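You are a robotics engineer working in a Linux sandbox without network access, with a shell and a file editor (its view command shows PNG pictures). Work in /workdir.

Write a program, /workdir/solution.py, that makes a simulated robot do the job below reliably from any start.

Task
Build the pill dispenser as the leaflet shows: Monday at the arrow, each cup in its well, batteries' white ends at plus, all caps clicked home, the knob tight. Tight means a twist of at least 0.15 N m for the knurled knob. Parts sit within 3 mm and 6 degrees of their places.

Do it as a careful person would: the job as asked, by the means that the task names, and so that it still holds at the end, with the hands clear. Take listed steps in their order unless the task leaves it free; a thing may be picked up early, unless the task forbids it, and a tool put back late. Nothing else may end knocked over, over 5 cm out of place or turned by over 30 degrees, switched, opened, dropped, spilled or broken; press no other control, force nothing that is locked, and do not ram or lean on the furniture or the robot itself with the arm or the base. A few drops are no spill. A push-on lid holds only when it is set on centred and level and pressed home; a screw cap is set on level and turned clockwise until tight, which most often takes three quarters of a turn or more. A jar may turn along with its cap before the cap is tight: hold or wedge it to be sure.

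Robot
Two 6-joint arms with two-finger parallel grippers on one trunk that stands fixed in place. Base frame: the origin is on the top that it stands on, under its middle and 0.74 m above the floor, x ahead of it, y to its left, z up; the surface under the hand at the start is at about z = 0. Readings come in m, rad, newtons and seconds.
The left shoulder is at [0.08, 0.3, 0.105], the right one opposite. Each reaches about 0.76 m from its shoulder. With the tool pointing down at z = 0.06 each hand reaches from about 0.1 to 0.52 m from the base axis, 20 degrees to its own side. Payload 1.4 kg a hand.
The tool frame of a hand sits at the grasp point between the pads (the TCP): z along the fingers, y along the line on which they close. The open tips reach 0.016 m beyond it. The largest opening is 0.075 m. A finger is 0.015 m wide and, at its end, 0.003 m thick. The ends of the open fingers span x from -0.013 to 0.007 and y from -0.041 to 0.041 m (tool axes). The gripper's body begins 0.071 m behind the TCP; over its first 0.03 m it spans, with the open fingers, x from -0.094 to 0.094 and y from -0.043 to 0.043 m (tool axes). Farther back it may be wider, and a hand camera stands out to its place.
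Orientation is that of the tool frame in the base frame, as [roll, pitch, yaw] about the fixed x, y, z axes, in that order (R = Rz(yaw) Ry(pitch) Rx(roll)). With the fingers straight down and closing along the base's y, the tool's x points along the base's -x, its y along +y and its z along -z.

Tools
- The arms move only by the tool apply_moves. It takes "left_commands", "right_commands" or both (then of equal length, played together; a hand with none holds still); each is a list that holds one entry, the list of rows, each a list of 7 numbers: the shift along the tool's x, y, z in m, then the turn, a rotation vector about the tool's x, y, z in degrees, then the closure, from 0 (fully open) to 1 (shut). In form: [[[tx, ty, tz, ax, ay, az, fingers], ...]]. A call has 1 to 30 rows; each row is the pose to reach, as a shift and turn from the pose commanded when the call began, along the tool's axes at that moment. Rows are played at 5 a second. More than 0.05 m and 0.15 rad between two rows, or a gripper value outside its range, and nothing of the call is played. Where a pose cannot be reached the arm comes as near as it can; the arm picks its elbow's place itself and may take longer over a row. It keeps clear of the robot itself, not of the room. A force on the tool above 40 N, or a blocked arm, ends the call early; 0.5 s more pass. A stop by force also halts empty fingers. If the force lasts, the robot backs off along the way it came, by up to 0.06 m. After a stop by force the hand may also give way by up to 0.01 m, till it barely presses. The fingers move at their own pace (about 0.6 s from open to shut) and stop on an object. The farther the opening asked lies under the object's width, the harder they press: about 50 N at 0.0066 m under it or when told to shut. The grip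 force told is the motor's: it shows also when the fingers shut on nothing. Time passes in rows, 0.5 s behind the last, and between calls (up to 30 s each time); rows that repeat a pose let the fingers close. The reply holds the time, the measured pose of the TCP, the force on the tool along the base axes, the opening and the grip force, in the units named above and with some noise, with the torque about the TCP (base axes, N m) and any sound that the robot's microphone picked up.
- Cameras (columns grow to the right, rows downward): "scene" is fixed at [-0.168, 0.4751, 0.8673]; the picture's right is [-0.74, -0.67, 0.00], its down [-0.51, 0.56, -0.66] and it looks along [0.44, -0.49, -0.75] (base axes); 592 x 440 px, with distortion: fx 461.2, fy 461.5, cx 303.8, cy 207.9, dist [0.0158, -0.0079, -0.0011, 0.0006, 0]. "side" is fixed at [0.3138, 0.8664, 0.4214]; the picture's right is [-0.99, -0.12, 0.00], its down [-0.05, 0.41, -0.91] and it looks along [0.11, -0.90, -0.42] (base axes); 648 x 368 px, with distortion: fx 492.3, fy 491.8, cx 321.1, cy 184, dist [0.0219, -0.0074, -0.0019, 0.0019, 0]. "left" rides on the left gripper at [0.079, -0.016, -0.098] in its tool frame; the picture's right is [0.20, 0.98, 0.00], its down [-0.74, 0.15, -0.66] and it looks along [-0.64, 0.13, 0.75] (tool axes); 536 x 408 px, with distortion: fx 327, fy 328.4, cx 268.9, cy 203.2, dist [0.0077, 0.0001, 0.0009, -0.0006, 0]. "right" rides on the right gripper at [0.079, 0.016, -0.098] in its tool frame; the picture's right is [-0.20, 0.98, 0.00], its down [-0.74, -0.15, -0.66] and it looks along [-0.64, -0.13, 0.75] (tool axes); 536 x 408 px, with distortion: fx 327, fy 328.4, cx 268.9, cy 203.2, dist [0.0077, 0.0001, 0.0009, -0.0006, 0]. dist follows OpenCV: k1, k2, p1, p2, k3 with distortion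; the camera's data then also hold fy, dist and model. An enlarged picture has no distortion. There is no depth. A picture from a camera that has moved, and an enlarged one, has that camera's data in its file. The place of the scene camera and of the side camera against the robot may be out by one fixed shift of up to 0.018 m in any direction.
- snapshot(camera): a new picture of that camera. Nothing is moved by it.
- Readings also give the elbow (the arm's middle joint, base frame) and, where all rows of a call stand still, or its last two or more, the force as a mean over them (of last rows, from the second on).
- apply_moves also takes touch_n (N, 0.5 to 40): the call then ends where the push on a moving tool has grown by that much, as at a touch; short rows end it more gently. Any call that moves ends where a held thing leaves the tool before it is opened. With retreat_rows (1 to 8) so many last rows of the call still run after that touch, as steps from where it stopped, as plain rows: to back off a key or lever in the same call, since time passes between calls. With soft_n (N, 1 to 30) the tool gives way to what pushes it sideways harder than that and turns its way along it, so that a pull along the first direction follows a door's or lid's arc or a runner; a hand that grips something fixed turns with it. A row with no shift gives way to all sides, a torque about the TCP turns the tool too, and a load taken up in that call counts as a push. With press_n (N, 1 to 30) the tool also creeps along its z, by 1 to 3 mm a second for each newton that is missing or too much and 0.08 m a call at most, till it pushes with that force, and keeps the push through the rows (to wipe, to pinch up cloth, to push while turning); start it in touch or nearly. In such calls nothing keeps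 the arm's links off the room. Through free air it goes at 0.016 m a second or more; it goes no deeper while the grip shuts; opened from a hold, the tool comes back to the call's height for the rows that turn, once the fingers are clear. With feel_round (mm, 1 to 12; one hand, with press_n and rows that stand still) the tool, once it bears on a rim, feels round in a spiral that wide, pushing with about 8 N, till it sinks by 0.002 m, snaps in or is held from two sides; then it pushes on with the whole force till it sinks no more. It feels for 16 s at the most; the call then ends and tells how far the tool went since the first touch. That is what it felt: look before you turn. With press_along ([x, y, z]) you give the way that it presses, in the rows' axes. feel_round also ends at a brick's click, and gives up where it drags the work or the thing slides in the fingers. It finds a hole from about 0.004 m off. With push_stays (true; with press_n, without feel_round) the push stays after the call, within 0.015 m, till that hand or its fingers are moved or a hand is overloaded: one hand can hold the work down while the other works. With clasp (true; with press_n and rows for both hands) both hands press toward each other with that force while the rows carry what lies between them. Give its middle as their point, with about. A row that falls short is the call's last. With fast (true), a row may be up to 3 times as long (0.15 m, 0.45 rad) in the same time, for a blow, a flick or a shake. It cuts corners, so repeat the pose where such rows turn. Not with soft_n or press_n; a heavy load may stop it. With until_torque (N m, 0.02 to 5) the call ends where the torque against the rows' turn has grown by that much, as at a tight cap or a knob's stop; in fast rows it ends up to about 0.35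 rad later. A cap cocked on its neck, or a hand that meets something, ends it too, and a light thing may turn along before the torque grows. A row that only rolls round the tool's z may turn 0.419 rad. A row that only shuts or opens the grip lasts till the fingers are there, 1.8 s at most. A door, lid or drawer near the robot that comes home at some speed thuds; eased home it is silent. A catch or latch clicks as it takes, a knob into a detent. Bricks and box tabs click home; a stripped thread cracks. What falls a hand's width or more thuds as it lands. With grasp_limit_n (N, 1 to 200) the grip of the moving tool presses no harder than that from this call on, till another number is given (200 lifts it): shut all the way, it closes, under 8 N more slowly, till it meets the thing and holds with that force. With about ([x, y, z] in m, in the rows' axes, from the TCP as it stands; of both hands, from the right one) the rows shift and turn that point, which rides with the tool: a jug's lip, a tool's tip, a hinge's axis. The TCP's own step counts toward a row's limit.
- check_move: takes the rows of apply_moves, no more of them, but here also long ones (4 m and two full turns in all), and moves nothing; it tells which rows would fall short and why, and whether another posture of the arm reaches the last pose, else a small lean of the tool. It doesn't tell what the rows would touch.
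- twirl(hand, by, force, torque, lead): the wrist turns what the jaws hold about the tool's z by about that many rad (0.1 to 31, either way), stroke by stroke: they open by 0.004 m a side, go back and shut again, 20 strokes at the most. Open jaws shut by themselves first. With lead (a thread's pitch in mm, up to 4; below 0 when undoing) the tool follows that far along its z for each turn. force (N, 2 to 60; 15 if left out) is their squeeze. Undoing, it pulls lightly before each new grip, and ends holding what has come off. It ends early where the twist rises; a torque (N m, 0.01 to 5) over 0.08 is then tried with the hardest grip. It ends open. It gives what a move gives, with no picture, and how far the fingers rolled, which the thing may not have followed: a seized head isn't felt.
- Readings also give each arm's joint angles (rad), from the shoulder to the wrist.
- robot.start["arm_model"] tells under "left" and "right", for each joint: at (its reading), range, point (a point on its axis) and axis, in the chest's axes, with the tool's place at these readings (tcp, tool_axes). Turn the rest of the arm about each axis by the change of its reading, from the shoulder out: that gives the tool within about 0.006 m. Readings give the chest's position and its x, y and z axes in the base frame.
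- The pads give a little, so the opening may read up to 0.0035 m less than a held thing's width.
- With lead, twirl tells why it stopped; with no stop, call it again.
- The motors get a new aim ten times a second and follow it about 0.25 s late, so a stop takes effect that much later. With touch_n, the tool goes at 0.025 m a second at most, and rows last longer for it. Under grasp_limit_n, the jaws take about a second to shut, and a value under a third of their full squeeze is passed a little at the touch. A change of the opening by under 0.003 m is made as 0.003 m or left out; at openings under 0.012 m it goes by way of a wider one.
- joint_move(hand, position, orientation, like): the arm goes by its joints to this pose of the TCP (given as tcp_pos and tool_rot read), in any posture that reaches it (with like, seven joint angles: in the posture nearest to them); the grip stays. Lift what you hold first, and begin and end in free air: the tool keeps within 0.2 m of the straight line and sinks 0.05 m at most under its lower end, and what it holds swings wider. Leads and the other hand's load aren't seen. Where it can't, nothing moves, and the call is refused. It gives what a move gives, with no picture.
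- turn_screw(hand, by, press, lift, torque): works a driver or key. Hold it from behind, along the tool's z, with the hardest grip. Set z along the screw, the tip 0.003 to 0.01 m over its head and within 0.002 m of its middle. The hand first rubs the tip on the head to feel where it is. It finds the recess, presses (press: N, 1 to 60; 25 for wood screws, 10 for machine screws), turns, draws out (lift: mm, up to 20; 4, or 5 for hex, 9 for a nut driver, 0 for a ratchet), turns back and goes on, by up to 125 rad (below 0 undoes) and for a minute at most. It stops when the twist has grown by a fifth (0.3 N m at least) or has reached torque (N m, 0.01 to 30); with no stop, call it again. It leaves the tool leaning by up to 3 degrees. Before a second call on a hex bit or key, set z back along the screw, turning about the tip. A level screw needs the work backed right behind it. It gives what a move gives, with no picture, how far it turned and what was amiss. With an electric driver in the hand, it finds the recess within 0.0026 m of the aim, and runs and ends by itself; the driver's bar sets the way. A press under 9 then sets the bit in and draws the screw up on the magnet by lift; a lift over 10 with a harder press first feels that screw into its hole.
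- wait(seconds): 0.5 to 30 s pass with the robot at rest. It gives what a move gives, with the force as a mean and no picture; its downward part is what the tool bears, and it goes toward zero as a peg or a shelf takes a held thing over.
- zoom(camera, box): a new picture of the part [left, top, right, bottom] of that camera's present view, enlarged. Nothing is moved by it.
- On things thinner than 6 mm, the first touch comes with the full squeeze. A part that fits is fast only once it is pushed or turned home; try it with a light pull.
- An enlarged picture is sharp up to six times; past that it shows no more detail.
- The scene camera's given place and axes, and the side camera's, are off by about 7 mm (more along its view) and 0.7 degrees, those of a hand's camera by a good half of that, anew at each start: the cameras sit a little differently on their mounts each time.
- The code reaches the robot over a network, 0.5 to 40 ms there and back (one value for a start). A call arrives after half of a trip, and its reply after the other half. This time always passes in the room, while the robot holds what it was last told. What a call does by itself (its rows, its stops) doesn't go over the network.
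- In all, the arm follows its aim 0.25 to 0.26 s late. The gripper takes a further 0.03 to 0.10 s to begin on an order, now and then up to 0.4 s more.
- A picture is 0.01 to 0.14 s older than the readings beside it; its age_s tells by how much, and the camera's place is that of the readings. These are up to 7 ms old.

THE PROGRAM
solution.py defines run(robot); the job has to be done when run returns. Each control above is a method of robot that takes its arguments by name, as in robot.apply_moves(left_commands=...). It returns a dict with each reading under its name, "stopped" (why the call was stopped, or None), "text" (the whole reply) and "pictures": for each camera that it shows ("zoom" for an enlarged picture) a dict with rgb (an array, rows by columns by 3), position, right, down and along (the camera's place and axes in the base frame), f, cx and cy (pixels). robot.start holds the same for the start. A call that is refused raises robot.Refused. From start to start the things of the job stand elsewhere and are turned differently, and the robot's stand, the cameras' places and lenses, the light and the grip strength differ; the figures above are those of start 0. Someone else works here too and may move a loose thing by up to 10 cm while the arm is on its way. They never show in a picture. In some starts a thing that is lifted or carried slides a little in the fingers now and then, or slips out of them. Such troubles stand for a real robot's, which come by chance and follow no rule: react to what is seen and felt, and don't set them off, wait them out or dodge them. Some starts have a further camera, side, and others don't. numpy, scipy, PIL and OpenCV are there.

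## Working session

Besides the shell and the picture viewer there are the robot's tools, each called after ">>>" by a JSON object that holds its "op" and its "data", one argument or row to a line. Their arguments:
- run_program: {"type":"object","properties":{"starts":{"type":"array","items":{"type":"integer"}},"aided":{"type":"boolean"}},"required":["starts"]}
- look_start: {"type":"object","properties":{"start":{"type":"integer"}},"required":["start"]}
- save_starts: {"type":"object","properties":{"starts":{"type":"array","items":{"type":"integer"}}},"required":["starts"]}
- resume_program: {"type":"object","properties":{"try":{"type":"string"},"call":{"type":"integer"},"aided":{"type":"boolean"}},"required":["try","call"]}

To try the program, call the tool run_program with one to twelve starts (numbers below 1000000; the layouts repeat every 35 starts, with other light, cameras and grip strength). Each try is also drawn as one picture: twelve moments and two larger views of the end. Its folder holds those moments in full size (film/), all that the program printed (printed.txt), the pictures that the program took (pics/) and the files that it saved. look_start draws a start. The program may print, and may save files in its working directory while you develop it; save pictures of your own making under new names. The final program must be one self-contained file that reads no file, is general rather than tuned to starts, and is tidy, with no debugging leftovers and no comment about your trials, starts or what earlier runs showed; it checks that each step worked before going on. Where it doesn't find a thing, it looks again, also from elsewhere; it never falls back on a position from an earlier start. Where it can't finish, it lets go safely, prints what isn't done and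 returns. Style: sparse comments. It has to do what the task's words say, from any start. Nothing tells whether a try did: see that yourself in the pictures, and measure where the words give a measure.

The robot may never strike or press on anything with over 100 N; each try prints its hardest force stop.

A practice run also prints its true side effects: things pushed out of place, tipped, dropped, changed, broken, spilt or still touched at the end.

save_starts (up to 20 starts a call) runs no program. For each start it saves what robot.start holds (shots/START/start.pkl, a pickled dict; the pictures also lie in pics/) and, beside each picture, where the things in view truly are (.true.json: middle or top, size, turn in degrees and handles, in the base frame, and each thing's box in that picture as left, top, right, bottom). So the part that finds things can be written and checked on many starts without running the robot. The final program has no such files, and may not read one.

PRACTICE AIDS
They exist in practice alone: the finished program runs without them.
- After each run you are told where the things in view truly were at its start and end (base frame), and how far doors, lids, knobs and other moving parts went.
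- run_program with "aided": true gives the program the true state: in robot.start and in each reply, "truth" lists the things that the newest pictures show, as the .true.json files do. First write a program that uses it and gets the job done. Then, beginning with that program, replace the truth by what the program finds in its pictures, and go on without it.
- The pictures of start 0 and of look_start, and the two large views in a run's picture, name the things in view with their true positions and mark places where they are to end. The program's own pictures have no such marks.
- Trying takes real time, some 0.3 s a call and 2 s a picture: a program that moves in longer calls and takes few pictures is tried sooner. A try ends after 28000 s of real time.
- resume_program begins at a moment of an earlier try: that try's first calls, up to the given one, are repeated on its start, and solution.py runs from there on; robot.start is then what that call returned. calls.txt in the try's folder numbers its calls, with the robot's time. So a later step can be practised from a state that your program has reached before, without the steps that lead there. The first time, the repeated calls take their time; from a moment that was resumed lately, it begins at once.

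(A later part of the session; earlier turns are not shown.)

View /workdir/runs/047_start213/film.png

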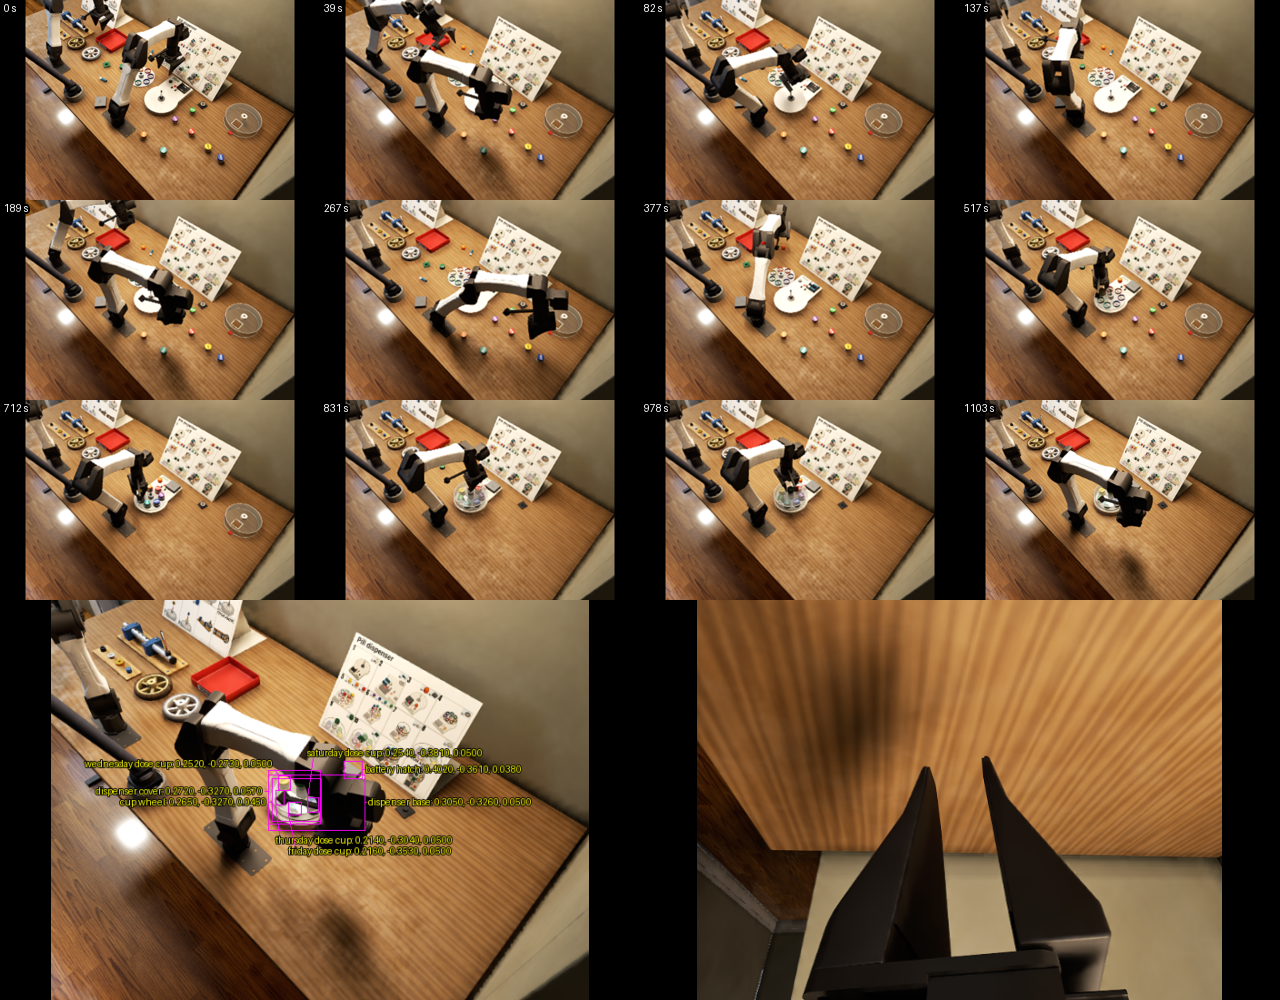

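View /workdir/runs/047_start189/film.png

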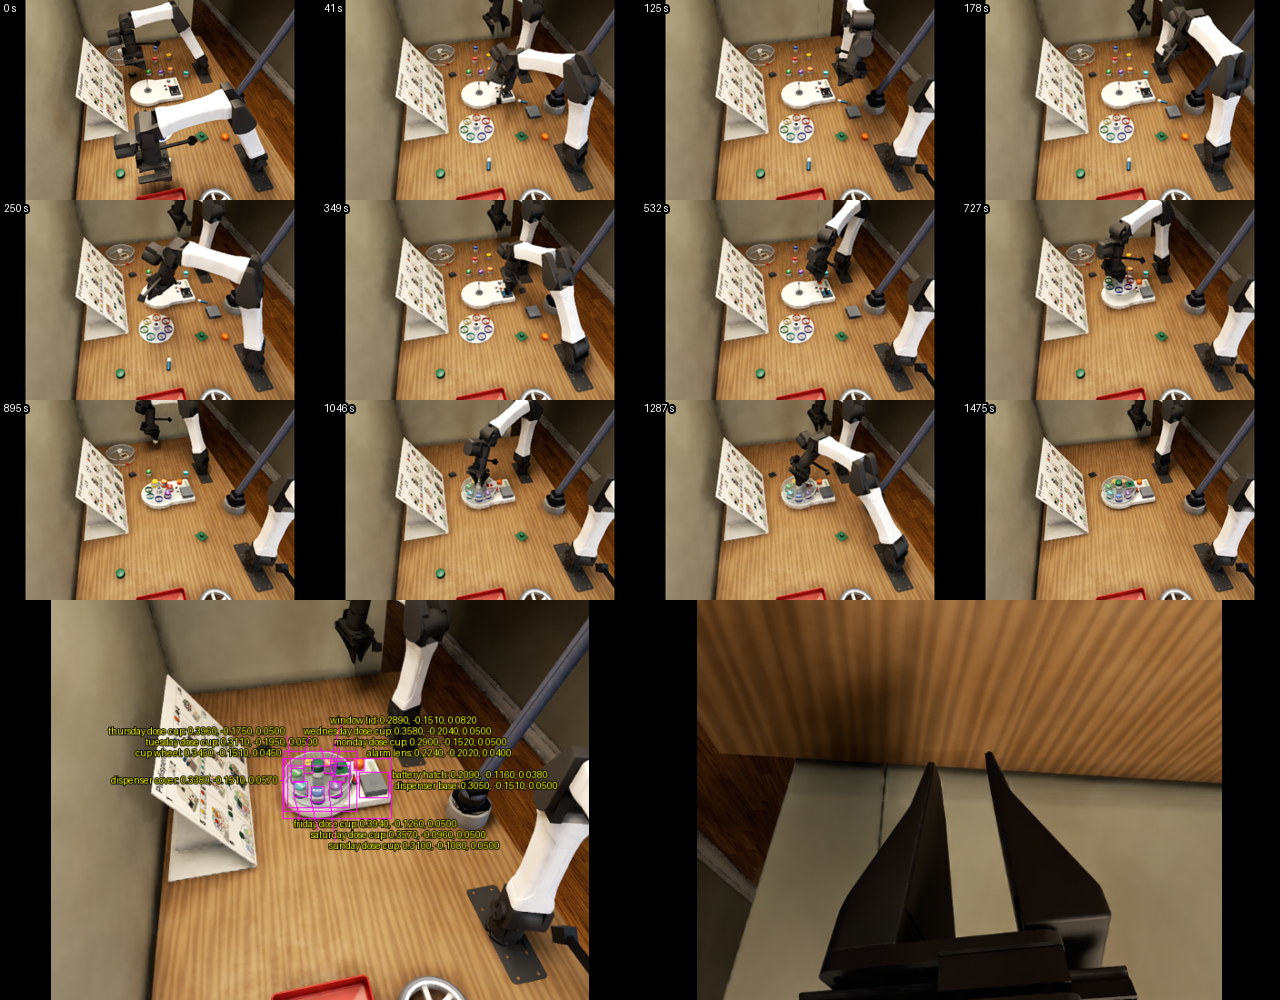

